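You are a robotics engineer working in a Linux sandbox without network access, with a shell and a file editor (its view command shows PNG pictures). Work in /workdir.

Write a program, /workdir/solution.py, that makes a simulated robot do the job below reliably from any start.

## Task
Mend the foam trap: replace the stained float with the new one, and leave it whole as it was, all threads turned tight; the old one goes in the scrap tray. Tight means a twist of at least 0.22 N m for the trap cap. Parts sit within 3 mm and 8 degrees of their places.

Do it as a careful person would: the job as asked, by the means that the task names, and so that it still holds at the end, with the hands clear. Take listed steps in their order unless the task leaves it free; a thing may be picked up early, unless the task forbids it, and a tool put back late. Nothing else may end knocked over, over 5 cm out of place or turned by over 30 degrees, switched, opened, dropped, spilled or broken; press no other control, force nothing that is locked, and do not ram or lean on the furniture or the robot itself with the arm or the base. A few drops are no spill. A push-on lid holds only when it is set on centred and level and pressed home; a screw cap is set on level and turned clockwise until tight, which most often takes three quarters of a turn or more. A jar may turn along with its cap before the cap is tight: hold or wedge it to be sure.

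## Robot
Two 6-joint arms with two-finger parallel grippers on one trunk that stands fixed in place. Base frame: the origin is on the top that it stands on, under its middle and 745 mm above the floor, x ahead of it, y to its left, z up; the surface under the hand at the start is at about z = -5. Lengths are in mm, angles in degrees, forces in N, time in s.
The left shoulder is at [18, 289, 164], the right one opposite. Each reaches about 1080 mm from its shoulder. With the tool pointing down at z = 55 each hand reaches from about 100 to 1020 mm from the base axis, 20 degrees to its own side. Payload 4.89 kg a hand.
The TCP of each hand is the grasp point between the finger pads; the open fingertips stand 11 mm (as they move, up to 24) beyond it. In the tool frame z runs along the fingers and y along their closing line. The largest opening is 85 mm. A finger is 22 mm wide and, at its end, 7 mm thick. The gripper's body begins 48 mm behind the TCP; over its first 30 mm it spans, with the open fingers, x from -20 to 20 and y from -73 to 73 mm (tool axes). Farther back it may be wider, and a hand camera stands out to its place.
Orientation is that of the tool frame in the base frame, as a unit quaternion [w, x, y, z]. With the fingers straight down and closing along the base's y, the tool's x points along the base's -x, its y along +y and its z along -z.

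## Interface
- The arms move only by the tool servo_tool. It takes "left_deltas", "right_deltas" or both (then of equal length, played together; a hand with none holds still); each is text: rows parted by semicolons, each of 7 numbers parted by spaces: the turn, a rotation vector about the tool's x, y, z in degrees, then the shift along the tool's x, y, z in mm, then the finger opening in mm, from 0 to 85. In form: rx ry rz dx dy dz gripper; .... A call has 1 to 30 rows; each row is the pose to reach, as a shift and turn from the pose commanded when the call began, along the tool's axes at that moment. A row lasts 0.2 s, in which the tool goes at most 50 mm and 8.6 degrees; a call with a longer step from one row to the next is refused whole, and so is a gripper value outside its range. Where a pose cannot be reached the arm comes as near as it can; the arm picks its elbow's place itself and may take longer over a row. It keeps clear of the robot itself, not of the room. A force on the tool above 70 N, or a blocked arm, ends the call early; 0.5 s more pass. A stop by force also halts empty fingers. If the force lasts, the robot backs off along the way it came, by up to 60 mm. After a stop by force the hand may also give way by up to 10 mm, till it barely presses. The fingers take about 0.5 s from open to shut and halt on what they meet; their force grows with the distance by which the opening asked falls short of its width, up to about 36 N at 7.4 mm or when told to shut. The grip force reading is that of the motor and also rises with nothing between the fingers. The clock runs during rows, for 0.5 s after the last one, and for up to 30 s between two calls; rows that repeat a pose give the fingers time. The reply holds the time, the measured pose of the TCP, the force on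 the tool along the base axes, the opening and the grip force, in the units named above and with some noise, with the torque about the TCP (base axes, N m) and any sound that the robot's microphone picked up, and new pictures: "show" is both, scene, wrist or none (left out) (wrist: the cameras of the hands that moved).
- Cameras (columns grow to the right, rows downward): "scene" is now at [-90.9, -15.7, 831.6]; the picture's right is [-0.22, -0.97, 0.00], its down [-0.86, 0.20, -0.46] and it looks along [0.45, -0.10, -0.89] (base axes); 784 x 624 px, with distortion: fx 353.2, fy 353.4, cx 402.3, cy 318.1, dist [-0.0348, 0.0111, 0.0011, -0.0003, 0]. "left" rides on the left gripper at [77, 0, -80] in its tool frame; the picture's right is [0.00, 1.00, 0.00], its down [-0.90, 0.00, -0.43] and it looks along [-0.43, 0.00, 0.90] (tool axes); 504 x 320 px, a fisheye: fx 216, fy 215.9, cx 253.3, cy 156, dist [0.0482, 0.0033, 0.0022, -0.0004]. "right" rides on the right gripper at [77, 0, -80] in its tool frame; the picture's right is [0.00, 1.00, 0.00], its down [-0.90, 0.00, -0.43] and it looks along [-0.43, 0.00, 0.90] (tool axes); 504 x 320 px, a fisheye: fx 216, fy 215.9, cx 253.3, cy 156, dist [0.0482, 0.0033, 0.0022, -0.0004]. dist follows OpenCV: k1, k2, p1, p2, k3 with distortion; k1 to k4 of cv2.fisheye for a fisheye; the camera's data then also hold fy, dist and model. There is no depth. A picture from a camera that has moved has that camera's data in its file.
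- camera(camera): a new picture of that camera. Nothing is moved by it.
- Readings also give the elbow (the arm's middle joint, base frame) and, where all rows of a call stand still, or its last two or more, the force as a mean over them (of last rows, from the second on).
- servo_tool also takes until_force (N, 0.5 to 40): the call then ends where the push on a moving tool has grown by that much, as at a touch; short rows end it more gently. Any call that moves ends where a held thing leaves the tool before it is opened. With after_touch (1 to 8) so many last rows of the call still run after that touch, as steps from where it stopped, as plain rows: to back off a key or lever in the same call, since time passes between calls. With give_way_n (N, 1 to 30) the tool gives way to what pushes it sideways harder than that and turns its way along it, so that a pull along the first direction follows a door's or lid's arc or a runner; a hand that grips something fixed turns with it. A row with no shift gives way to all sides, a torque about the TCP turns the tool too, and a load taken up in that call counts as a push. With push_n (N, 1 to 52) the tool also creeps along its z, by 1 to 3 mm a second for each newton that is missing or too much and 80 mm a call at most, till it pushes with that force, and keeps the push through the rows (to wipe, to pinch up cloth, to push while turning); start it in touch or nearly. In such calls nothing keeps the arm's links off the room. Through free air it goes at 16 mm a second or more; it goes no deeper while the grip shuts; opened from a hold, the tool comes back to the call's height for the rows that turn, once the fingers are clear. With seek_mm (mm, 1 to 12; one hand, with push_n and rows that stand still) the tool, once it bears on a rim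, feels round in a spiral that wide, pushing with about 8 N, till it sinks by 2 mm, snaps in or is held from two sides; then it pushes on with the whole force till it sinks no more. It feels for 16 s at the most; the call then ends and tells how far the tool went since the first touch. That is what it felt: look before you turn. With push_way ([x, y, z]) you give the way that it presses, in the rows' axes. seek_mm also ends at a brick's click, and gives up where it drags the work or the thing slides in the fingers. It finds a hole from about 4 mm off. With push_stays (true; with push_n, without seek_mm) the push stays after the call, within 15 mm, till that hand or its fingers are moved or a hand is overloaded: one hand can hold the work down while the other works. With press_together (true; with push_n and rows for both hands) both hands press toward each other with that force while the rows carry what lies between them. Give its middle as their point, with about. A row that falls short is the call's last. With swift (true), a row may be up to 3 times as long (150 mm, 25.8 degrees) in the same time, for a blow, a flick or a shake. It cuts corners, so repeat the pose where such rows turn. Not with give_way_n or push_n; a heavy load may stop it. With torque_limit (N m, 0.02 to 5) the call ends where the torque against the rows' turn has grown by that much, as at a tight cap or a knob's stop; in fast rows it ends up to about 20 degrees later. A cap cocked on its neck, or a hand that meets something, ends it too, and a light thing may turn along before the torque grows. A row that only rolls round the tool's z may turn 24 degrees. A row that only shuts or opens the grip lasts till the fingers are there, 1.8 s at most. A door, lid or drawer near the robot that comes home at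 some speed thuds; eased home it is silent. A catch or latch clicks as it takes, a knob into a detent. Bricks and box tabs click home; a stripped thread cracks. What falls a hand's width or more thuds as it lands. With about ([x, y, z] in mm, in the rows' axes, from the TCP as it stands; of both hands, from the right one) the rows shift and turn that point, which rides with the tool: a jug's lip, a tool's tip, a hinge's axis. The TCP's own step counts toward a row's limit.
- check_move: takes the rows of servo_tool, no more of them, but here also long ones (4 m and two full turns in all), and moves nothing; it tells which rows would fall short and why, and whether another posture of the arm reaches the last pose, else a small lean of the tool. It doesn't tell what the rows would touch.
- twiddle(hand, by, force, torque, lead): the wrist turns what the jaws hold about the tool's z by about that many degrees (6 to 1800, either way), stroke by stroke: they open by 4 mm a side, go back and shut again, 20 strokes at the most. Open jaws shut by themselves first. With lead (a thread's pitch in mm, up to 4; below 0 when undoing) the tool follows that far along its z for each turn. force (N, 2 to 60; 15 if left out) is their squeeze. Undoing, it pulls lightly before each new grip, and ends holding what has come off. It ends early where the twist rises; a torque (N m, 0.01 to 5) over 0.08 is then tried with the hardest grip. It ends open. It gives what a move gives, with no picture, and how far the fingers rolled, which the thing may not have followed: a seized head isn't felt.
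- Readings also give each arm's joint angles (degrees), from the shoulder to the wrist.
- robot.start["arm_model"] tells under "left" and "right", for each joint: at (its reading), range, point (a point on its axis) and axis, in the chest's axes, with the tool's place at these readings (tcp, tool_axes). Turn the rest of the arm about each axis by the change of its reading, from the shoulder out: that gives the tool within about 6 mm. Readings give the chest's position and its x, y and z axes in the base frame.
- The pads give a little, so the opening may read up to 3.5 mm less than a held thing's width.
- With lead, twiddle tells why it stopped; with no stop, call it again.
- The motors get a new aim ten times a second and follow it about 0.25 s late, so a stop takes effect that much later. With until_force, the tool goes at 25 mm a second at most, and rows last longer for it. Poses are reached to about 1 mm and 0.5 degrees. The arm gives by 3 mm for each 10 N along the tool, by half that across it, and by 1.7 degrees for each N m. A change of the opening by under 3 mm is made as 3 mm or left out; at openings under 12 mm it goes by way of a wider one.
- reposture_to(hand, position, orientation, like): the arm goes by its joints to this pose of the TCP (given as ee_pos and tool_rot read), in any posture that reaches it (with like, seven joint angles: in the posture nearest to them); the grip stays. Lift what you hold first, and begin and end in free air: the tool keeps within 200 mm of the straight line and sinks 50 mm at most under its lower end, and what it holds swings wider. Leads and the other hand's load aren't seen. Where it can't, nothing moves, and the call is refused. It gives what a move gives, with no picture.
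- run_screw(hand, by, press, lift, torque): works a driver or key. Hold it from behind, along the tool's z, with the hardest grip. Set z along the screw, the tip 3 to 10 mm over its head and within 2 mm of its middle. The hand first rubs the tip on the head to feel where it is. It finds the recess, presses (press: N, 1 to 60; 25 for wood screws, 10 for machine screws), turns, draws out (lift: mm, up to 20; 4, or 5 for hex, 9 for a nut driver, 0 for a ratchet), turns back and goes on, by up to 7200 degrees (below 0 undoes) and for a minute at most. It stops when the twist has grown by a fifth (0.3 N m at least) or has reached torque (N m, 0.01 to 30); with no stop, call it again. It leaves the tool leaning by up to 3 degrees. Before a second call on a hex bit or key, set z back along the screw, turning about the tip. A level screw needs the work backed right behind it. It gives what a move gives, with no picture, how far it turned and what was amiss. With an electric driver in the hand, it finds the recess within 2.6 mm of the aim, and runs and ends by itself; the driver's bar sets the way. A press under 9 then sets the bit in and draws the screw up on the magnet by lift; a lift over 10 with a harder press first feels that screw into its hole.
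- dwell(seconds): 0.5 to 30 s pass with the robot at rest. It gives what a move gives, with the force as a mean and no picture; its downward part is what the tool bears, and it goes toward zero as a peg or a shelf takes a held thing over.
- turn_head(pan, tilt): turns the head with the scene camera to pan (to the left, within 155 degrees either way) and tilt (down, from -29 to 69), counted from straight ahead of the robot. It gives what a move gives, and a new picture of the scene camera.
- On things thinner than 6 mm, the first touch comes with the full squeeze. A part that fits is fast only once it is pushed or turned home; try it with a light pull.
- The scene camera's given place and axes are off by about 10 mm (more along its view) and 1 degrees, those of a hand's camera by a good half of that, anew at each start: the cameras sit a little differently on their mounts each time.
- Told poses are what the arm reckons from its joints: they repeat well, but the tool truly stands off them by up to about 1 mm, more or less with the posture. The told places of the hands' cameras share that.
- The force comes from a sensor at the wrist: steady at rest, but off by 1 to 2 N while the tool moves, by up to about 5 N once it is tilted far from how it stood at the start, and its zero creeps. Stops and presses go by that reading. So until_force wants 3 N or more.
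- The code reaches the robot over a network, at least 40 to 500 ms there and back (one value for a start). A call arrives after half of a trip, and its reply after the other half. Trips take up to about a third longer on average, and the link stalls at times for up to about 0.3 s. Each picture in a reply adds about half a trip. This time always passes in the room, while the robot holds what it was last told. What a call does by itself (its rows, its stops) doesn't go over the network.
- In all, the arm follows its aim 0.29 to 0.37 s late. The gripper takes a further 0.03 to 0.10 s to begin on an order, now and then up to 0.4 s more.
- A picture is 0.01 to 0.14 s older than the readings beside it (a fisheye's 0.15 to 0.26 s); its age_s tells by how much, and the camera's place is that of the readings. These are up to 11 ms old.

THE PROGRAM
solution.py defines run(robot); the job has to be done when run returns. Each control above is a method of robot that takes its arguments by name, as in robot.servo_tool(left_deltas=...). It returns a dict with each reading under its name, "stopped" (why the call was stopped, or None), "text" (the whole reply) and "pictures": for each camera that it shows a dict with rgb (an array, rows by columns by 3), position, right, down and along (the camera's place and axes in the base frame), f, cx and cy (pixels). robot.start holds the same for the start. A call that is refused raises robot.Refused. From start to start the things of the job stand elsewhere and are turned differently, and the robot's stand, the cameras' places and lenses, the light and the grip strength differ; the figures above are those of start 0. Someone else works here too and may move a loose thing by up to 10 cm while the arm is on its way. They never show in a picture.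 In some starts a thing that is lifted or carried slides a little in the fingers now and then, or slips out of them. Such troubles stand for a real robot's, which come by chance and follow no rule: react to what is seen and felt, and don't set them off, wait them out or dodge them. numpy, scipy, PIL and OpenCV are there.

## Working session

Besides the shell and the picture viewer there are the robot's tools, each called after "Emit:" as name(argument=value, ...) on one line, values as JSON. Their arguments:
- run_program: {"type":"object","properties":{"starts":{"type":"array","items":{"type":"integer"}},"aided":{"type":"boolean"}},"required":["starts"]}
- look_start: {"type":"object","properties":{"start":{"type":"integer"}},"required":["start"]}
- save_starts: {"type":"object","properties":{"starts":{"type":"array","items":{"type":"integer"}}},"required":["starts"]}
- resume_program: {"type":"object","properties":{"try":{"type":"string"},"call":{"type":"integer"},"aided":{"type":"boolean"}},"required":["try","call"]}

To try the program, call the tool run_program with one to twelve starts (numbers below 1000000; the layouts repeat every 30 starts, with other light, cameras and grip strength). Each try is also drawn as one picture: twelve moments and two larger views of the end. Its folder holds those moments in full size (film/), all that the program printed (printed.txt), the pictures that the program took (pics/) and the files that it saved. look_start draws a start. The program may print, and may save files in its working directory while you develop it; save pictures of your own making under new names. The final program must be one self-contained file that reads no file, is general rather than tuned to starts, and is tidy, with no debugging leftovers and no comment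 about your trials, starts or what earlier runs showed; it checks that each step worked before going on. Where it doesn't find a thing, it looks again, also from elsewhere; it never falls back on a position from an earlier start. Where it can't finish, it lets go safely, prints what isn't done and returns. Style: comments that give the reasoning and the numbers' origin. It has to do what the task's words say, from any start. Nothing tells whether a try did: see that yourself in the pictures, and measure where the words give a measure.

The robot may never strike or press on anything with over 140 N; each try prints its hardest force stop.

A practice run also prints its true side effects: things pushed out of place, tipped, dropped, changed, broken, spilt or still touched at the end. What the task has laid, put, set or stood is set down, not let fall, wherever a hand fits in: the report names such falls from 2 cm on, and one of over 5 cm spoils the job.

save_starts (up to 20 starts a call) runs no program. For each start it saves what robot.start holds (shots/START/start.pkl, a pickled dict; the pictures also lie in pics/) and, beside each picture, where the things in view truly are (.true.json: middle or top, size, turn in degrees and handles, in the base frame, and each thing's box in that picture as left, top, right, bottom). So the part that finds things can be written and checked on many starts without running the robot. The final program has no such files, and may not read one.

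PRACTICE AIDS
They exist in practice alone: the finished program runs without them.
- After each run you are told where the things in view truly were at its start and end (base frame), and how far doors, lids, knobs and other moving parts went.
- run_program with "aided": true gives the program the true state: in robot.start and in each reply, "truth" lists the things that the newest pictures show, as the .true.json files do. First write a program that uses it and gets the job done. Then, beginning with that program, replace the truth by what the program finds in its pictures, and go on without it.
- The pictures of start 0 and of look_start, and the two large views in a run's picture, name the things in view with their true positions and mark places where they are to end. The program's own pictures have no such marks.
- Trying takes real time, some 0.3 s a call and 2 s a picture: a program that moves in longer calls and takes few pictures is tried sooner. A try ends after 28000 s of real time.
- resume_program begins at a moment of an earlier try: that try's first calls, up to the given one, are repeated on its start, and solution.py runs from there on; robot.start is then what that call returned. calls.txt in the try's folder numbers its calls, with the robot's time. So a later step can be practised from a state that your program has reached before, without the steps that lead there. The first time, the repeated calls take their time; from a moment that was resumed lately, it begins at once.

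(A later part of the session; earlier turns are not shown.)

```bash
cd /workdir; ls; ls runs; cat dev/build.sh; wc -l dev/*.py; cat dev/p1.py
```

```text
dev
pics
runs
shots
solution.py
start0
003_start0
004_start0
005_start0
006_start0
007_start11
008_start11
009_start0
010_start1
010_start13
010_start25
010_start4
011_start0
011_start1
011_start11
011_start4
#!/bin/bash
cd /workdir; cat dev/p1.py dev/p2.py > dev/full.py; cp dev/full.py solution.py
[ "$1" = final ] || cat dev/tail.py >> solution.py
python3 -c "import solution"
    52 dev/base0.py
  1101 dev/full.py
    10 dev/mont.py
    12 dev/off.py
   417 dev/p1.py
   684 dev/p2.py
    48 dev/tail.py
    35 dev/v0.py
  2359 total
"""Replace the stained float of a beer line foam trap.

The trap is a body screwed to the table, with an upright rod. The float slides
on the rod, the clear tube stands round it, and the cap is screwed onto the rod.
So: cap off, tube off, old float into the tray, new float on, tube on, cap on.

The left arm does all of it, since the tray may stand too near the right arm's
foot for that arm, and since one arm repeats its own errors. Its camera is first
calibrated on the cap's red button; from then on each part is measured just
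before it is gripped, and again in the fingers before it is put anywhere.

Lengths are in mm, angles in degrees, forces in N. Sizes of things are their
nominal ones, or were measured in pictures from the calibrated hand camera.
"""
from collections import namedtuple
from itertools import chain, islice, product

import cv2
import numpy as np
from scipy.ndimage import map_coordinates
from scipy.optimize import least_squares
from scipy.spatial.transform import Rotation

UP = np.array([0.0, 0.0, 1.0])

# Heights above the table in the whole trap: the foot of each part, the rod's end.
TUBE_SEAT, FLOAT_SEAT, CAP_SEAT, ROD_TOP = 40.0, 49.0, 125.0, 139.0
BUTTON_TOP = CAP_SEAT + 29.0
PITCH = 1.5             # of the rod's thread; three turns of it hold the cap
TIGHT = 0.35            # N m: the 0.22 asked for, and four times the sensor's noise
TRAY, TRAY_FLOOR = (110.0, 100.0, 22.0), 3.5
LEAFLET_SIZE, LEAFLET_LEAN = (420.0, 305.0), 30.0
BENCH = ((-60.0, 620.0), (-480.0, 480.0))   # x and y between which things are sought
MAT = np.array([78.0, 110.0, 90.0])     # each picture is scaled to give the mat this colour


class Trouble(Exception):
    """A step has failed in spite of retries."""


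class Retake(Exception):
    """The part is out of the fingers before it is in its place."""


# --------------------------------------------------------------------- geometry

def turn(vector):
    """The matrix of a rotation vector in degrees."""
    return Rotation.from_rotvec(vector, degrees=True).as_matrix()


def turn_vector(matrix):
    return Rotation.from_matrix(matrix).as_rotvec(degrees=True)


def heading(azimuth):
    return np.array([np.cos(np.radians(azimuth)), np.sin(np.radians(azimuth)), 0.0])


def azimuth_of(vector):
    return np.degrees(np.arctan2(vector[1], vector[0]))


def apart(a, b):
    """Distance seen from above."""
    return np.linalg.norm(np.asarray(a)[..., :2] - np.asarray(b)[..., :2], axis=-1)


def facing(azimuth, tilt):
    """Tool axes: fingers down, camera toward `azimuth`, then the fingers swung that way by `tilt`.

    A positive tilt thus brings the camera over what the fingers hold.
    """
    x = heading(azimuth)
    return np.column_stack([x, np.cross(-UP, x), -UP]) @ turn([0, tilt, 0])


def rings(*profile):
    """Points round a turned part, from (radius, height) pairs."""
    a = np.linspace(0, 2 * np.pi, 48, endpoint=False)
    return np.vstack([np.c_[r * np.cos(a), r * np.sin(a), np.full(a.size, h)] for r, h in profile])


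def bench_grid(step, z):
    x, y = np.meshgrid(np.arange(*BENCH[0], step), np.arange(*BENCH[1], step), indexing="ij")
    return np.stack([x, y, np.full(x.shape, z)], -1)


def on_bench(point):
    return all(low < value < high for value, (low, high) in zip(point, BENCH))


def leaflet_frame(leaflet, points):
    """Points as seen from the middle of the leaflet's foot: across it, up its face, out of its face."""
    return (points - leaflet.foot) @ leaflet.axes


def fingertip(opening):
    """How far the tips stand beyond the TCP: they swing on an arc from 24 (shut) to 11 (open)."""
    return 24.0 - 13.0 * (opening / 85.0) ** 2.5


# --------------------------------------------------------------------- pictures

class View:
    """A picture, with its camera model and with colours evened out by those of the mat."""

    def __init__(self, picture, mount_error=(0.0,) * 6, leaflet=None):
        self.picture, self.leaflet = picture, leaflet
        self.focal = np.array([picture["f"], picture.get("fy", picture["f"])])
        self.centre = np.array([picture["cx"], picture["cy"]])
        self.remount(mount_error)

        # The lens as a table: angle off the axis against radius in the picture.
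        k = picture.get("dist", np.zeros(5))
        if picture.get("model") == "fisheye":
            a = np.linspace(0, 1.6, 400)
            radii = a * (1 + k[0] * a**2 + k[1] * a**4 + k[2] * a**6 + k[3] * a**8)
        else:
            a = np.linspace(0, 1.2, 400)
            t = np.tan(a)
            radii = t * (1 + k[0] * t**2 + k[1] * t**4 + k[4] * t**6)
        self.angles, self.radii = a, radii

        rgb = cv2.GaussianBlur(np.asarray(picture["rgb"], np.float32), (0, 0), 0.7)
        rows, columns = np.indices(rgb.shape[:2])
        # The fisheye's picture ends in black at 1.15 focal lengths from its middle.
        off_middle = np.hypot(columns - self.centre[0], rows - self.centre[1])
        self.open = (off_middle < 1.13 * self.focal[0]).astype(np.uint8)

        red, green, blue = np.moveaxis(rgb * (MAT / self.mat_colour(rgb)).astype(np.float32), -1, 0)
        self.channel = {"red": red, "hole": -red, "dark": -green, "pale": blue, "bore": -blue,
                        "warm": 150 * (red - blue) / (red + blue + 30)}
        warm = (red > 1.15 * green) & (red > 1.7 * blue) & (green > 1.25 * blue)
        self.mask = {"red": (red > 1.35 * green) & (red > 1.25 * blue) & (red > 45) & ~warm,
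                     "warm": warm & (red > 30),
                     "dark": (green < 75) & (red < 1.2 * green) & (green < 1.13 * blue),
                     "paper": (red > 110) & (green > 120) & (blue > 110),
                     "mat": (green > 1.22 * red) & (green > 1.1 * blue) & (green > 55)}

    def mat_colour(self, rgb):
        """The median of the greener half of what the picture shows of the bench."""
        px = self.project(bench_grid(15, 0.0))
        columns, rows = px[self.shows(px)].astype(int).T
        seen = rgb[rows, columns] if len(rows) > 20 else rgb.reshape(-1, 3)
        greenness = 2 * seen[:, 1] - seen[:, 0] - seen[:, 2]
        return np.maximum(np.median(seen[greenness >= np.median(greenness)], axis=0), 1.0)

    def remount(self, error):
        """Correct the camera's told place by a shift and a turn in its own axes."""
        told = np.column_stack([self.picture[key] for key in ("right", "down", "along")])
        self.eye = self.picture["position"] + told @ error[:3]
        self.axes = told @ turn(error[3:])

    def project(self, points):
        local = (points - self.eye) @ self.axes
        off_axis = np.maximum(np.hypot(local[..., :1], local[..., 1:2]), 1e-9)
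        radius = np.interp(np.arctan2(off_axis, local[..., 2:]), self.angles, self.radii)
        return self.centre + self.focal * local[..., :2] * radius / off_axis

    def place(self, px, z):
        """Where the rays through these pixels meet the level plane at height z."""
        flat = (px - self.centre) / self.focal
        radius = np.maximum(np.linalg.norm(flat, axis=-1, keepdims=True), 1e-9)
        angle = np.interp(radius, self.radii, self.angles)
        ray = np.concatenate([flat * np.sin(angle) / radius, np.cos(angle)], -1) @ self.axes.T
        return self.eye + ray * (z - self.eye[2]) / np.minimum(ray[..., 2:], -1e-3)

    def scale(self, point):
        """Pixels to a millimetre at this point."""
        return self.focal[0] / np.linalg.norm(point - self.eye)

    @staticmethod
    def sample(image, px):
        return map_coordinates(image.astype(np.float32, copy=False), [px[..., 1], px[..., 0]], order=1)

    def shows(self, px):
        return self.sample(self.open, px) > 0.99

    def hide(self, points):
        """Leave out of all searches what this convex body covers."""
        hull = cv2.convexHull(np.round(self.project(points)).astype(np.int32))
        cv2.fillConvexPoly(self.open, hull, 0)

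    def share(self, colour, points):
        """The share of these points, as far as they are in view, that has this colour."""
        px = self.project(points)
        px = px[self.shows(px)]
        return self.sample(self.mask[colour], px).mean() if len(px) else 0.0

    def could_see(self, point):
        """False off the bench and behind the leaflet, whose pictures look like the real parts."""
        if self.leaflet is not None:
            near, far = (leaflet_frame(self.leaflet, p) for p in (self.eye, point))
            if near[2] > 0 > far[2]:
                across, upward, _ = near + (far - near) * near[2] / (near[2] - far[2])
                if abs(across) < LEAFLET_SIZE[0] / 2 and 0 < upward < LEAFLET_SIZE[1]:
                    return False
        return on_bench(point)

    def blobs(self, colour, z):
        """Patches of a colour, taken to lie at height z: middle, width in mm, pixels."""
        count, labels, stats, middles = cv2.connectedComponentsWithStats(self.open * self.mask[colour])
        for i in range(1, count):
            middle = self.place(middles[i], z)
            if stats[i, cv2.CC_STAT_AREA] >= 5 and self.could_see(middle):
                width = 2 * np.sqrt(stats[i, cv2.CC_STAT_AREA] / np.pi) / self.scale(middle)
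                yield middle, width, np.argwhere(labels == i)[:, ::-1].astype(float)


# ------------------------------------------------------------------------ parts

Place = namedtuple("Place", "foot axes")    # the middle of a part's underside; its axis is axes[:, 2]
Outline = namedtuple("Outline", "points channel least_step")    # `channel` falls outward across it


def upright(foot):
    return Place(np.array(foot, float), np.eye(3))


class Part:
    """A turned part: its shape, how it is gripped and where it was last known to be."""

    def __init__(self, name, radius, height, seat, outlines, grip_height, tilts):
        self.name, self.radius, self.height, self.seat = name, radius, height, seat
        self.outlines, self.grip_height, self.tilts = outlines, grip_height, tilts
        self.place = None
        self.mounted = False

    def point(self, height, place=None):
        foot, axes = place or self.place
        return foot + height * axes[:, 2]

    def middle(self, place=None):
        return self.point(self.height / 2, place)

    def hull(self, place=None):
        foot, axes = place or self.place
        return foot + rings((self.radius, 0), (self.radius, self.height)) @ axes.T


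def make_cap():
    # Gripped so that the tips end just above the tube, which is only 2 mm narrower.
    return Part("cap", 27.0, 29.0, CAP_SEAT,
                [Outline(rings((26.4, 5), (26.4, 22.5)), "dark", 10), Outline(rings((5.5, 29)), "red", 20)],
                grip_height=16.0, tilts=(0, 30))


def make_tube():
    # Of the clear tube only the cut upper edge shows well, as a pale ring.
    return Part("tube", 26.0, 90.0, TUBE_SEAT,
                [Outline(rings((26, 90)), "pale", 6), Outline(rings((23, 90)), "bore", 6)],
                grip_height=66.0, tilts=(0, 30))


def make_float(name):
    # Upright, the palm meets the rod before the pads have a good hold; 25 degrees clear it.
    return Part(name, 17.0, 33.0, FLOAT_SEAT,
                [Outline(rings((13, 0), (17, 4), (17, 29), (13, 33)), "warm", 15),
                 Outline(rings((4.6, 33)), "hole", 12)],
                grip_height=18.0, tilts=(30, 40))


def find_edges(view, outline, place, reach):
    """Seek an outline's edge within `reach` pixels of where `place` puts it.

    Gives the part's points for which one was found, the edge's pixels, its
    normals, and the number of points in view.
    """
    def project(points):
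        return view.project(place.foot + points @ place.axes.T)

    order = cv2.convexHull(project(outline.points).astype(np.float32), returnPoints=False)[:, 0]
    corners = outline.points[np.r_[order, order[0]]]
    run = np.r_[0, np.cumsum(np.linalg.norm(np.diff(project(corners), axis=0), axis=1))]
    evenly = np.linspace(0, run[-1], 48, endpoint=False)
    points = np.column_stack([np.interp(evenly, run, column) for column in corners.T])

    px = project(points)
    normals = (np.roll(px, -1, 0) - np.roll(px, 1, 0))[:, ::-1] * [1, -1]
    normals /= np.maximum(np.linalg.norm(normals, axis=1, keepdims=True), 1e-9)
    normals *= np.sign(np.sum(normals * (px - px.mean(0))))
    across = normals[:, None]
    probes = px[:, None] + np.linspace(-reach, reach, 41)[:, None] * across
    channel = view.channel[outline.channel]
    steps = (view.sample(channel, probes - across) - view.sample(channel, probes + across)) * view.shows(probes)
    best = steps.argmax(1)
    in_view = view.shows(px)
    found = in_view & (steps.max(1) > outline.least_step) & (best > 0) & (best < 40)
    return points[found], probes[np.arange(48), best][found], normals[found], in_view.sum()


def fit(view, part, place, freedoms, reaches=(5, 3, 2)):
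    """Move a part until its outlines lie on the picture's edges.

    Each row of `freedoms` is a shift and a turn about the grip that it may make.
    Gives the place, and the share of the outlines in view that bears it out.
    """
    def moved(amounts):
        twist = amounts @ freedoms
        pivot, rotation = part.point(part.grip_height, place), turn(twist[3:])
        return Place(pivot + twist[:3] + rotation @ (place.foot - pivot), rotation @ place.axes)

    def misses(amounts):
        foot, axes = moved(amounts)
        return np.r_[np.sum((view.project(foot + points @ axes.T) - px) * normals, 1), 0.02 * amounts]

    support = 0.0
    for reach in reaches:
        *edges, in_view = zip(*(find_edges(view, outline, place, reach) for outline in part.outlines))
        points, px, normals = map(np.vstack, edges)
        if len(points) < 16:
            return place, 0.0
        result = least_squares(misses, np.zeros(len(freedoms)), loss="cauchy", f_scale=reach / 4, ftol=1e-4)
        place = moved(result.x)
        support = np.sum(np.abs(result.fun[:len(points)]) < 1.2) / max(sum(in_view), 60)
    return place, support


SLIDE_ON_TABLE = np.eye(6)[:2]


# --------------------------------------------------------------- finding things

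def find_button(view, z):
    """The pixel at the middle of the cap's button: an 11 mm red spot amid black, at height z."""
    for middle, width, px in view.blobs("red", z):
        if 7 < width < 16 and view.share("dark", middle + rings((14, -6), (20, -6))) > 0.75:
            # The lit top alone counts, not the dim side: weigh by what lies over half its red.
            span = int(np.ceil(9 * view.scale(middle)))
            window = np.round(px.mean(0)) + np.mgrid[-span:span + 1, -span:span + 1].reshape(2, -1).T
            if view.shows(window).all():
                red = view.sample(view.channel["red"], window)
                low, high = np.percentile(red, [30, 92])
                return np.average(window, axis=0, weights=np.clip((red - low) / (high - low) - 0.3, 0, 0.4))
    return None


def find_tray(view, table):
    """The tray's place: a red patch that fills a rectangle of the tray's size."""
    for _, width, px in view.blobs("red", table + TRAY[2]):
        if width > 60:
            rim = view.place(px, table + TRAY[2])[:, :2].astype(np.float32)
            middle, sides, angle = cv2.minAreaRect(rim)
            if abs(max(sides) - TRAY[0]) < 14 and abs(min(sides) - TRAY[1]) < 12:
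                return Place(np.array([*middle, table]), turn(angle * UP))
    return None


def find_leaflet(view, table):
    """The leaflet's place: paper must lie just inside its foot and lower sides, and none just outside."""
    paper = cv2.GaussianBlur(view.mask["paper"].astype(np.float32), (0, 0), 1.5)
    half = LEAFLET_SIZE[0] / 2

    def border(inset):
        return np.array([(x, inset, 0) for x in np.linspace(-0.9, 0.9, 10) * half]
                        + [(side * (half - inset), y, 0) for side in (-1, 1) for y in (20, 70, 120)])

    feet = bench_grid(7, table).reshape(-1, 1, 3)
    feet = feet[feet[:, 0, 0] > 200]
    best, found = 0.35, None
    for azimuth in np.arange(-45, 46, 2.5):
        axes = turn((azimuth - 90) * UP) @ turn([90 - LEAFLET_LEAN, 0, 0])
        inside, outside = (view.sample(paper, view.project(feet + border(inset) @ axes.T)) for inset in (10, -10))
        score = (inside - outside).mean(1)
        if score.max() > best:
            best, found = score.max(), Place(feet[score.argmax(), 0], axes)
    return found


def pale_rings(view, z, radius):
    """The likeliest middles of a pale ring of this radius that lies level at height z."""
    step = 1.5
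    grid = bench_grid(step, z)
    px = view.project(grid)
    flat = view.sample(view.channel["pale"], px)
    # A thin bright line, capped so that a faint whole ring beats a strong arc.
    line = np.clip(flat - cv2.GaussianBlur(flat, (0, 0), 2.5), -6, 6) * view.shows(px)
    off = step * np.hypot(*np.mgrid[-22:23, -22:23]) - radius
    on, beside = np.abs(off) < 1.4, (np.abs(off) > 3) & (np.abs(off) < 6)
    score = cv2.filter2D(line, -1, (on / on.sum() - beside / beside.sum()).astype(np.float32))
    peaks = (score == cv2.dilate(score, np.ones((9, 9)))) & (score > 2.5)
    return [point for point in grid[peaks][np.argsort(-score[peaks])] if view.could_see(point)][:4]


def find_standing(view, part, floor):
    """The place of a part that stands upright at height `floor`, or None."""
    top = floor + part.height
    if part.name == "cap":
        button = find_button(view, top)
        guesses = [] if button is None else [view.place(button, top)]
    elif part.name == "tube":
        guesses = pale_rings(view, top, part.radius - 1.5)
    else:
        # The lit side of the new float has a red of about 200, that of the stained one about 100.
        guesses = [middle for middle, width, px in view.blobs("warm", floor + part.height / 2)
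                   if 22 < width < 48
                   and (np.percentile(view.sample(view.channel["red"], px), 85) > 145) == (part.name == "new float")]
    fits = [fit(view, part, upright([*guess[:2], floor]), SLIDE_ON_TABLE) for guess in guesses]
    place, support = max(fits, key=lambda result: result[1], default=(None, 0.0))
    return place if support > 0.5 else None


def calibrate(sightings, button):
    """The hand camera's mounting error and the button's true place, from (view, pixel) pairs.

    Weak priors (the 5 mm and half a degree told of the mount, against 0.2 px of noise) steady the fit.
    """
    def misses(unknowns):
        for view, _ in sightings:
            view.remount(unknowns[:6])
        seen = [view.project(unknowns[6:]) - px for view, px in sightings]
        return np.r_[np.ravel(seen), 0.03 * unknowns[:3], 0.4 * unknowns[3:6]]

    rough = least_squares(misses, np.r_[np.zeros(6), button])
    result = least_squares(misses, rough.x, loss="soft_l1", f_scale=0.4)
    return result.x[:6], result.x[6:], np.sqrt(np.mean(result.fun[:-6] ** 2))
```

```bash
cd /workdir; cat dev/p2.py | head -420
```

```text
# ------------------------------------------------------------------------- arms

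Pose = namedtuple("Pose", "tcp azimuth tilt")   # see facing()


class Arm:
    """Moves one hand in the base frame, and keeps its latest readings."""

    def __init__(self, robot, side):
        self.robot, self.side = robot, side
        self.foot = np.array(robot.start["arm_model"][side]["point"][0])
        self.read(robot.start)
        self.opening = min(self.width, 85.0)
        self.adopt_pose()

    def read(self, reply):
        self.position = np.array(reply[self.side + "_ee_pos"])
        self.axes = Rotation.from_quat(np.roll(reply[self.side + "_tool_rot"], -1)).as_matrix()
        self.force = np.array(reply[self.side + "_ft_force"])
        self.width = reply[self.side + "_gripper_width"]
        self.joints = reply[self.side + "_joint angles"]
        return reply["stopped"]

    def adopt_pose(self):
        """Take the measured, nearly upright pose for the commanded one."""
        self.aim_axes = self.axes
        # The azimuth is counted on without wrapping, in step with the last joint.
        swing = -self.joints[0] if self.side == "left" else self.joints[0]
        about = 180 + swing + self.joints[6]
        azimuth = about + (azimuth_of(self.axes[:, 0]) - about + 180) % 360 - 180
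        self.aim = Pose(self.position, azimuth, 0.0)

    def deltas(self, poses):
        rows = [np.r_[turn_vector(self.aim_axes.T @ facing(*pose[1:])),
                      (pose.tcp - self.aim.tcp) @ self.aim_axes, self.opening] for pose in poses]
        return {self.side + "_deltas": ";".join(" ".join(f"{value:.3f}" for value in row) for row in rows)}

    def between(self, poses, step, turn_step):
        """Straight ways through these poses, cut into steps."""
        start, steps = np.hstack(self.aim), []
        for pose in poses:
            change = np.hstack(pose) - start
            count = int(max(np.linalg.norm(change[:3]) / step, np.linalg.norm(change[3:]) / turn_step)) + 1
            steps += [Pose(at[:3], *at[3:]) for at in np.linspace(start, start + change, count + 1)[1:]]
            start = start + change
        return steps

    def reaches(self, *poses):
        return "fall short" not in self.robot.check_move(**self.deltas(self.between(poses, 150, 45)))["text"]

    def move(self, *poses, step=40.0, **stops):
        """Go through the poses and come to rest. Gives the reason if the robot stopped short."""
        rows = self.between(poses, step, 7.5) + [poses[-1]]
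        for first in range(0, len(rows), 22):     # 22 rows turn by less than half a turn
            batch, start = rows[first:first + 22], self.aim
            stopped = self.read(self.robot.servo_tool(**self.deltas(batch), **stops))
            self.aim = batch[-1]
            if stopped or np.linalg.norm(self.position - self.aim.tcp) > 8:
                self.aim = start
                self.stop_on(self.between(batch, 0.1, 0.5))
                return stopped or "the arm fell short"
            self.aim_axes = facing(*self.aim[1:])
        return None

    def stop_on(self, way):
        """After a stop the commanded pose is the point of the way that the tool got to."""
        turned = Rotation.from_matrix([self.axes.T @ facing(*pose[1:]) for pose in way]).magnitude()
        gaps = np.linalg.norm([pose.tcp - self.position for pose in way], axis=1)
        nearest = np.argmin(np.hypot(gaps, np.degrees(turned)))
        self.aim, self.aim_axes = way[nearest], facing(*way[nearest][1:])
        if gaps[nearest] > 2.5:
            self.aim, self.aim_axes = self.aim._replace(tcp=self.position), self.axes

    def shift(self, offset, **how):
        return self.move(self.aim._replace(tcp=self.aim.tcp + offset), **how)

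    def feel(self, z, force):
        """Go straight up or down to height z, until something resists with `force`."""
        far = abs(z - self.aim.tcp[2]) > 25
        return self.shift((z - self.aim.tcp[2]) * UP, step=5.0 if far else 2.0, until_force=force)

    def settle(self, pose):
        """Come to a pose in free air. Each move lands up to half a millimetre off, so half of the miss is made up."""
        for _ in range(4):
            self.move(pose, step=10.0)
            miss, skew = self.position - pose.tcp, turn_vector(self.axes @ self.aim_axes.T)
            if np.linalg.norm(miss[:2]) < 0.45 and np.linalg.norm(skew) < 0.4:
                return
            self.aim = self.aim._replace(tcp=(self.aim.tcp + self.position) / 2)
            self.aim_axes = turn(skew / 2) @ self.aim_axes

    def fingers(self, opening):
        self.opening = opening
        self.read(self.robot.servo_tool(**{self.side + "_deltas": ";".join([f"0 0 0 0 0 0 {opening:.1f}"] * 3)}))

    def twiddle(self, **how):
        stopped = self.read(self.robot.twiddle(hand=self.side, **how))
        self.adopt_pose()
        return stopped or ""

    def wrist(self, pose):
        """For the left arm: the middles of its two housings before the hand's, and its last joint's angle.

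        They lie 242 behind the TCP, 100 across, and 127 to the side (from arm_model).
        """
        axes = facing(*pose[1:])
        knuckle = pose.tcp - 242 * axes[:, 2]
        offset = np.degrees(np.arcsin(min(1.0, 134 / apart(knuckle, self.foot))))
        sideways = heading(azimuth_of(knuckle - self.foot) + offset + 90)
        back = np.cross(sideways, axes[:, 2])
        back /= np.linalg.norm(back)
        return knuckle + 100 * back, knuckle + 100 * back + 127 * sideways, azimuth_of(back @ axes)

    def balls(self, pose, opening):
        """Balls (x, y, z, radius) that cover the fingers, the gripper, its camera and the wrist."""
        half, tip = opening / 2, fingertip(opening)
        balls = [(0, 0, -105, 40), (0, 0, -145, 44), (0, 0, -190, 50), (0, 0, -242, 64),
                 (77, 0, -88, 25), (50, 0, -110, 25)]
        for side in (-1, 1):
            balls += [(x, side * (half + 4), z, 6.5) for x in (-6, 6) for z in (tip - 5, tip - 16, -8)]
            balls += [(0, side * (half + 14), -24, 16), (0, side * (half + 16), -42, 20), (0, side * 42, -66, 26)]
        balls = np.array(balls, float)
        balls[:, :3] = pose.tcp + balls[:, :3] @ facing(*pose[1:]).T
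        return np.vstack([balls] + [[*middle, 66] for middle in self.wrist(pose)[:2]])

    def finger_hulls(self):
        """The corners of the pads and of their links, as the hand's camera sees them."""
        half, tip = self.width / 2, fingertip(self.width)
        pad = [(x, y, z) for x in (-12, 12) for y in (half - 0.7, half + 9) for z in (tip + 1.5, -22)]
        link = [(x, y, z) for x in (-20, 20)
                for y, z in ((half, -22), (half + 28, -18), (half + 45, -55), (half / 3, -60))]
        return [self.position + (np.array(corners) * [1, side, 1]) @ self.axes.T
                for corners in (pad, link) for side in (-1, 1)]


# ---------------------------------------------------------------------- the job

AZIMUTHS = np.arange(-60.0, 346.0, 15.0)    # all that the last joint allows anywhere on the bench
GRIP_DEPTH = 10.0   # a part's grip point lies this far beyond the TCP, in the pads' outer half
# The camera mast as upright cylinders (x, y, radius, height): foot, bracket, post.
MAST = [(0, 0, 62, 60), (52, 0, 36, 112), (10, 0, 40, 112), (-45, 0, 50, 112), (-12, 0, 36, 900)]


class Job:
    def __init__(self, robot):
        self.robot = robot
        self.arm = Arm(robot, "left")
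        self.cap, self.tube = make_cap(), make_tube()
        self.old, self.new = make_float("stained float"), make_float("new float")
        self.parts = (self.cap, self.tube, self.old, self.new)
        self.mount_error = np.zeros(6)
        self.table = -5.0       # as told, until it is measured
        self.trap = self.tray = self.leaflet = self.overview = None
        self.held = None        # the part in the fingers ...
        self.hold = None        # ... and its place in the tool's frame
        self.hold_seen = None   # ... and what the camera made of that place

    def steps(self):
        return [("finding the trap, the tray and the new float", self.survey),
                ("unscrewing the cap", self.unscrew_cap),
                ("laying the cap aside", lambda: self.bring(self.cap, self.lay_aside)),
                ("taking the tube off", lambda: self.bring(self.tube, self.lay_aside)),
                ("putting the stained float in the tray", lambda: self.bring(self.old, self.lay_in_tray)),
                ("putting the new float on the rod", lambda: self.bring(self.new, self.thread_float)),
                ("putting the tube back", lambda: self.bring(self.tube, self.seat_tube)),
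                ("putting the cap back", lambda: self.bring(self.cap, self.set_cap)),
                ("turning the cap tight", self.tighten_cap)]

    # ------------------------------------------------------------------ looking

    def look(self):
        picture = self.robot.camera(camera="left")["pictures"]["left"]
        view = View(picture, self.mount_error, self.leaflet)
        for hull in self.arm.finger_hulls():
            view.hide(hull)
        return view

    def note_loose_things(self, view):
        """Someone may move things, so each picture brings up to date what it shows. Gives the parts seen."""
        if self.held:
            view.hide(self.held.hull(self.carried(self.hold)))
        self.tray = find_tray(view, self.table) or self.tray
        seen = []
        for part in self.parts:
            if part is not self.held and not part.mounted:
                place = find_standing(view, part, self.table)
                if place and self.in_tray(place.foot):
                    place = find_standing(view, part, self.table + TRAY_FLOOR)
                if place:
                    part.place = place
                    seen.append(part)
        return seen

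    def in_tray(self, point):
        return bool(self.tray) and np.abs((point - self.tray.foot) @ self.tray.axes)[:2].max() < TRAY[1] / 2

    def look_round(self):
        """Pictures from well above the leaflet's top, which together show the bench from several sides."""
        for x, y, azimuth in ((260, 60, 120), (300, -120, 180), (220, -140, 60), (330, 190, 180), (240, 170, 60)):
            self.go(Pose(np.array([x, y, self.table + 300]), azimuth, 10.0))
            yield self.look()

    def survey(self):
        self.park_right_arm()
        self.overview = View(self.robot.turn_head(pan=0, tilt=62)["pictures"]["scene"])
        self.leaflet = self.overview.leaflet = find_leaflet(self.overview, self.table)
        self.measure_trap(self.find_trap())

        # The scene camera is off by a centimetre or two; the button shows which way.
        button = find_button(self.overview, self.table + BUTTON_TOP)
        if button is not None:
            error = (self.trap - self.overview.place(button, self.table + BUTTON_TOP)) * [1, 1, 0]
            self.overview.eye = self.overview.eye + error
            self.leaflet = find_leaflet(self.overview, self.table)

        if not (self.tray and self.new.place):
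            for view in self.look_round():
                self.note_loose_things(view)
                if self.tray and self.new.place:
                    break
            else:
                raise Trouble("the new float is nowhere in sight" if self.tray else "the tray is nowhere in sight")

    def park_right_arm(self):
        """Swing it round to the back, stretched, so that its shoulder and elbow are far from the tray."""
        right = Arm(self.robot, "right")
        high = right.aim._replace(tcp=np.array([*right.position[:2], 430.0]))
        first = min(right.joints[0], 0.0)
        arc = [Pose(right.foot + turn(swing * UP) @ [520.0, 138.0, 430.0], 180 + swing, 0.0)
               for swing in np.linspace(first, -135, 5)]
        stopped = right.move(high, *arc, step=48.0)
        if stopped:
            raise Trouble("the right arm can't get out of the way: " + stopped)

    def find_trap(self):
        """Roughly where the cap's button is."""
        z = self.table + BUTTON_TOP
        for view in chain([self.overview], self.look_round()):
            px = find_button(view, z)
            if px is not None:
                return view.place(px, z)
        raise Trouble("the trap is nowhere in sight")

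    def measure_trap(self, button):
        """Look at the button from all round; that tells both its place and how the camera sits."""
        # Azimuth, tilt, and the TCP from the button: toward the camera, sideways, up. Far and
        # sideways views tell the camera's turn, opposite ones its shift, tilted ones the height.
        stations = ((120, 0, 0, 0, 135), (120, 0, 0, 90, 80), (120, 0, 0, -90, 80), (120, 0, -75, 0, 60),
                    (210, 0, 0, 0, 35), (150, 30, 0, 0, 40), (120, 0, 0, 0, 35), (90, -15, 0, 0, 40),
                    (60, 30, 0, 0, 40), (30, 0, 0, 0, 35))
        views, sightings = [], []
        self.place_trap(button)
        for azimuth, tilt, ahead, sideways, above in stations:
            pose = Pose(button + facing(azimuth, 0) @ [ahead, sideways, -above], azimuth, tilt)
            if self.clearance(pose, self.arm.opening) > 8 and self.arm.reaches(*self.way_to(pose)):
                self.go(pose)
                views.append(self.look())
                px = find_button(views[-1], button[2])
                if px is not None:
                    sightings.append((views[-1], px))
        if len(sightings) < 6:
            raise Trouble("the cap's button was seen too seldom to calibrate the camera")
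        self.mount_error, button, scatter = calibrate(sightings, button)
        if scatter > 1.0:
            raise Trouble("the pictures of the cap's button don't agree")
        self.place_trap(button)
        for view in views:
            view.remount(self.mount_error)
            self.note_loose_things(view)

    def place_trap(self, button):
        self.trap = button - BUTTON_TOP * UP
        self.table = self.trap[2]
        for part in (self.cap, self.tube, self.old):
            part.place, part.mounted = upright(self.trap + part.seat * UP), True

    # ----------------------------------------------------------------- planning

    def obstacles(self, but=()):
        """All that stands on the bench save the leaflet, as upright cylinders (x, y, radius, top z)."""
        found = [(x, y, radius, self.table + height) for x, y, radius, height in MAST]
        if self.trap is not None and "trap" not in but:
            # Its hose tails, its body, its rod.
            found += [(*self.trap[:2], r, self.table + h) for r, h in ((56, 32), (42, TUBE_SEAT), (4, ROD_TOP))]
        if self.tray and "tray" not in but:
            corners = self.tray.foot + np.array([(x, y, 0) for x in (-27, 27) for y in (-27, 27)]) @ self.tray.axes.T
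            found += [(x, y, 34, self.table + TRAY[2]) for x, y, _ in corners]
        for part in self.parts:
            if part.place and part is not self.held and part not in but and not (part.mounted and "trap" in but):
                top = part.hull()[:, 2].max()
                found += [(*part.point(h)[:2], part.radius, top) for h in np.linspace(0, part.height, 3)]
        return np.array(found)

    def gaps(self, balls, but=()):
        """How far each ball is from the nearest obstacle."""
        cylinders = self.obstacles(but)
        beside = apart(balls[:, None], cylinders) - cylinders[:, 2]
        above = balls[:, 2:3] - cylinders[:, 3]
        gaps = np.where((beside > 0) & (above > 0), np.hypot(beside, above), np.maximum(beside, above)).min(1)
        if self.leaflet:
            across, upward, before = leaflet_frame(self.leaflet, balls[:, :3]).T
            outside = np.max([np.abs(across) - LEAFLET_SIZE[0] / 2, upward - LEAFLET_SIZE[1], before], axis=0)
            gaps = np.minimum(gaps, outside - 8)    # its place is known to about 8 mm
        return gaps - balls[:, 3]

    def clearance(self, pose, opening, but=()):
        """The least gap round the hand, and what it holds, at this pose."""
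        balls = self.arm.balls(pose, opening)
        if self.held:
            rim = pose.tcp + self.held.hull(self.hold)[::4] @ facing(*pose[1:]).T
            balls = np.vstack([balls, np.c_[rim, np.full(len(rim), 2.0)]])
        return self.gaps(balls, but).min()

    def way_to(self, pose):
        """Up, across and down; across at a height that clears everything by 15 mm."""
        start = self.arm.aim
        hang = 25.0
        if self.held:
            hang = max(hang, *(-(self.held.hull(self.hold) @ facing(*p[1:]).T)[:, 2].min() for p in (start, pose)))
        # The tube is the tallest thing that someone might have put in the way, the trap the tallest of all.
        tallest = self.tube.height
        line = np.linspace(np.hstack(start), np.hstack(pose), 16)
        if self.trap is None or apart(line, self.trap).min() < 100:
            tallest = BUTTON_TOP + 5 if self.cap.mounted else ROD_TOP
        lowest = max(start.tcp[2], pose.tcp[2], self.table + tallest + 12 + hang)

        def least_gap(z):
            return min(self.gaps(self.arm.balls(Pose(np.array([x, y, z]), *angles), self.arm.width)).min()
                       for x, y, _, *angles in line)

        enough = min(12.0, least_gap(lowest + 200) - 1)
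        z = next(z for z in lowest + np.arange(0, 201, 20) if least_gap(z) >= enough)
        return [p._replace(tcp=np.array([*p.tcp[:2], z])) for p in (start, pose)] + [pose]

    def go(self, pose):
        stopped = self.arm.move(*self.way_to(pose))
        self.check_grip()
        if stopped:
            raise Trouble("the arm was stopped on its way: " + stopped)

    def choose(self, poses, opening, but=()):
        """Of these poses (the earlier the better) one with room round the hand that the arm can reach, or None."""
        ranked = []
        for order, pose in enumerate(poses):
            roll = self.arm.wrist(pose)[2]
            # Of the azimuths that differ by full turns, only that near the upright hand's is the wrist's own.
            upright_roll = self.arm.wrist(Pose(pose.tcp, 130.0, 0.0))[2] + pose.azimuth - 130
            room = self.clearance(pose, opening, but)
            if abs(roll) < 165 and abs(roll - upright_roll) < 120 and room > 2:
                ranked.append((0.03 * abs(roll) + 4 * order / len(poses) - min(room, 25), order))
        for _, order in sorted(ranked)[:60]:
            if self.arm.reaches(*self.way_to(poses[order])):
                return poses[order]
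        return None

    def grips(self, part):
        """The poses in which a part can be gripped where it stands."""
        # A tilted finger's corner reaches lower, by a millimetre for each 10 degrees.
        return [Pose(part.point(part.grip_height) + tilt / 10 * UP - GRIP_DEPTH * facing(azimuth, tilt)[:, 2],
                     azimuth, tilt) for tilt in part.tilts for azimuth in AZIMUTHS]

    def standing(self, foot, azimuth):
        """The pose that stands the held part upright with its foot there."""
        axis = self.hold.axes[:, 2]
        tilt = np.degrees(np.arctan2(axis[0], -axis[2]))
        return Pose(foot - facing(azimuth, tilt) @ self.hold.foot, azimuth, tilt)

    def free_spots(self):
        """Places on the bare mat to stand a part: with room for the hand, near the trap, in easy reach."""
        spots = bench_grid(15, self.table).reshape(-1, 3)
        # Pointing straight down, the hand gets no nearer than 280 mm to its arm's foot.
        reach = apart(spots, self.arm.foot)
        room = self.gaps(np.c_[spots + 10 * UP, np.zeros(len(spots))])
        merit = np.minimum(room, 90) - 0.15 * apart(spots, self.trap) + 0.2 * np.minimum(reach, 390)
        merit[(reach < 290) | (room < 45) | (spots[:, 0] < 100)] = -np.inf
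        for i in np.argsort(-merit)[:np.isfinite(merit).sum()]:
            if self.overview.share("mat", spots[i] + rings((15, 0), (30, 0), (45, 0))) > 0.9:
                yield spots[i]

    # ------------------------------------------------------ taking and carrying

    def bring(self, part, put):
        """Take a part, unless it is held already, and put it; start over if it gets out of the fingers."""
        for _ in range(6):
            try:
                if self.held is not part:
                    self.pick(part)
                self.lift()
                return put()
            except Retake as reason:
                print(f"The {part.name} has to be taken again: {reason}")
        raise Trouble(f"the {part.name} keeps getting out of the fingers")

    def pick(self, part):
        """Grip a part. A loose one is measured from above, and again between the open fingers."""
        opening = 2 * part.radius + 20
        for _ in range(8):
            grip = self.choose(self.grips(part), opening, ("trap",) if part.mounted else (part,))
            if grip is None:
                raise Trouble(f"the hand can't get at the {part.name}")
            planned = part.place.foot

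            def aimed(above=0.0):
                return grip._replace(tcp=grip.tcp + part.place.foot - planned + above * UP)

            self.arm.opening = opening
            clear = self.table + (max(ROD_TOP, part.seat + part.height) if part.mounted else self.tube.height)
            hover = clear + 35 - grip.tcp[2]
            self.go(aimed(hover))
            if not part.mounted:
                if part not in self.note_loose_things(self.look()):
                    self.search(part)
                    continue
                if apart(part.place.foot, planned) > 6 or self.clearance(aimed(), opening, (part,)) < 0:
                    continue
            self.arm.settle(aimed(hover))
            if self.arm.feel(aimed().tcp[2], 6):
                continue
```

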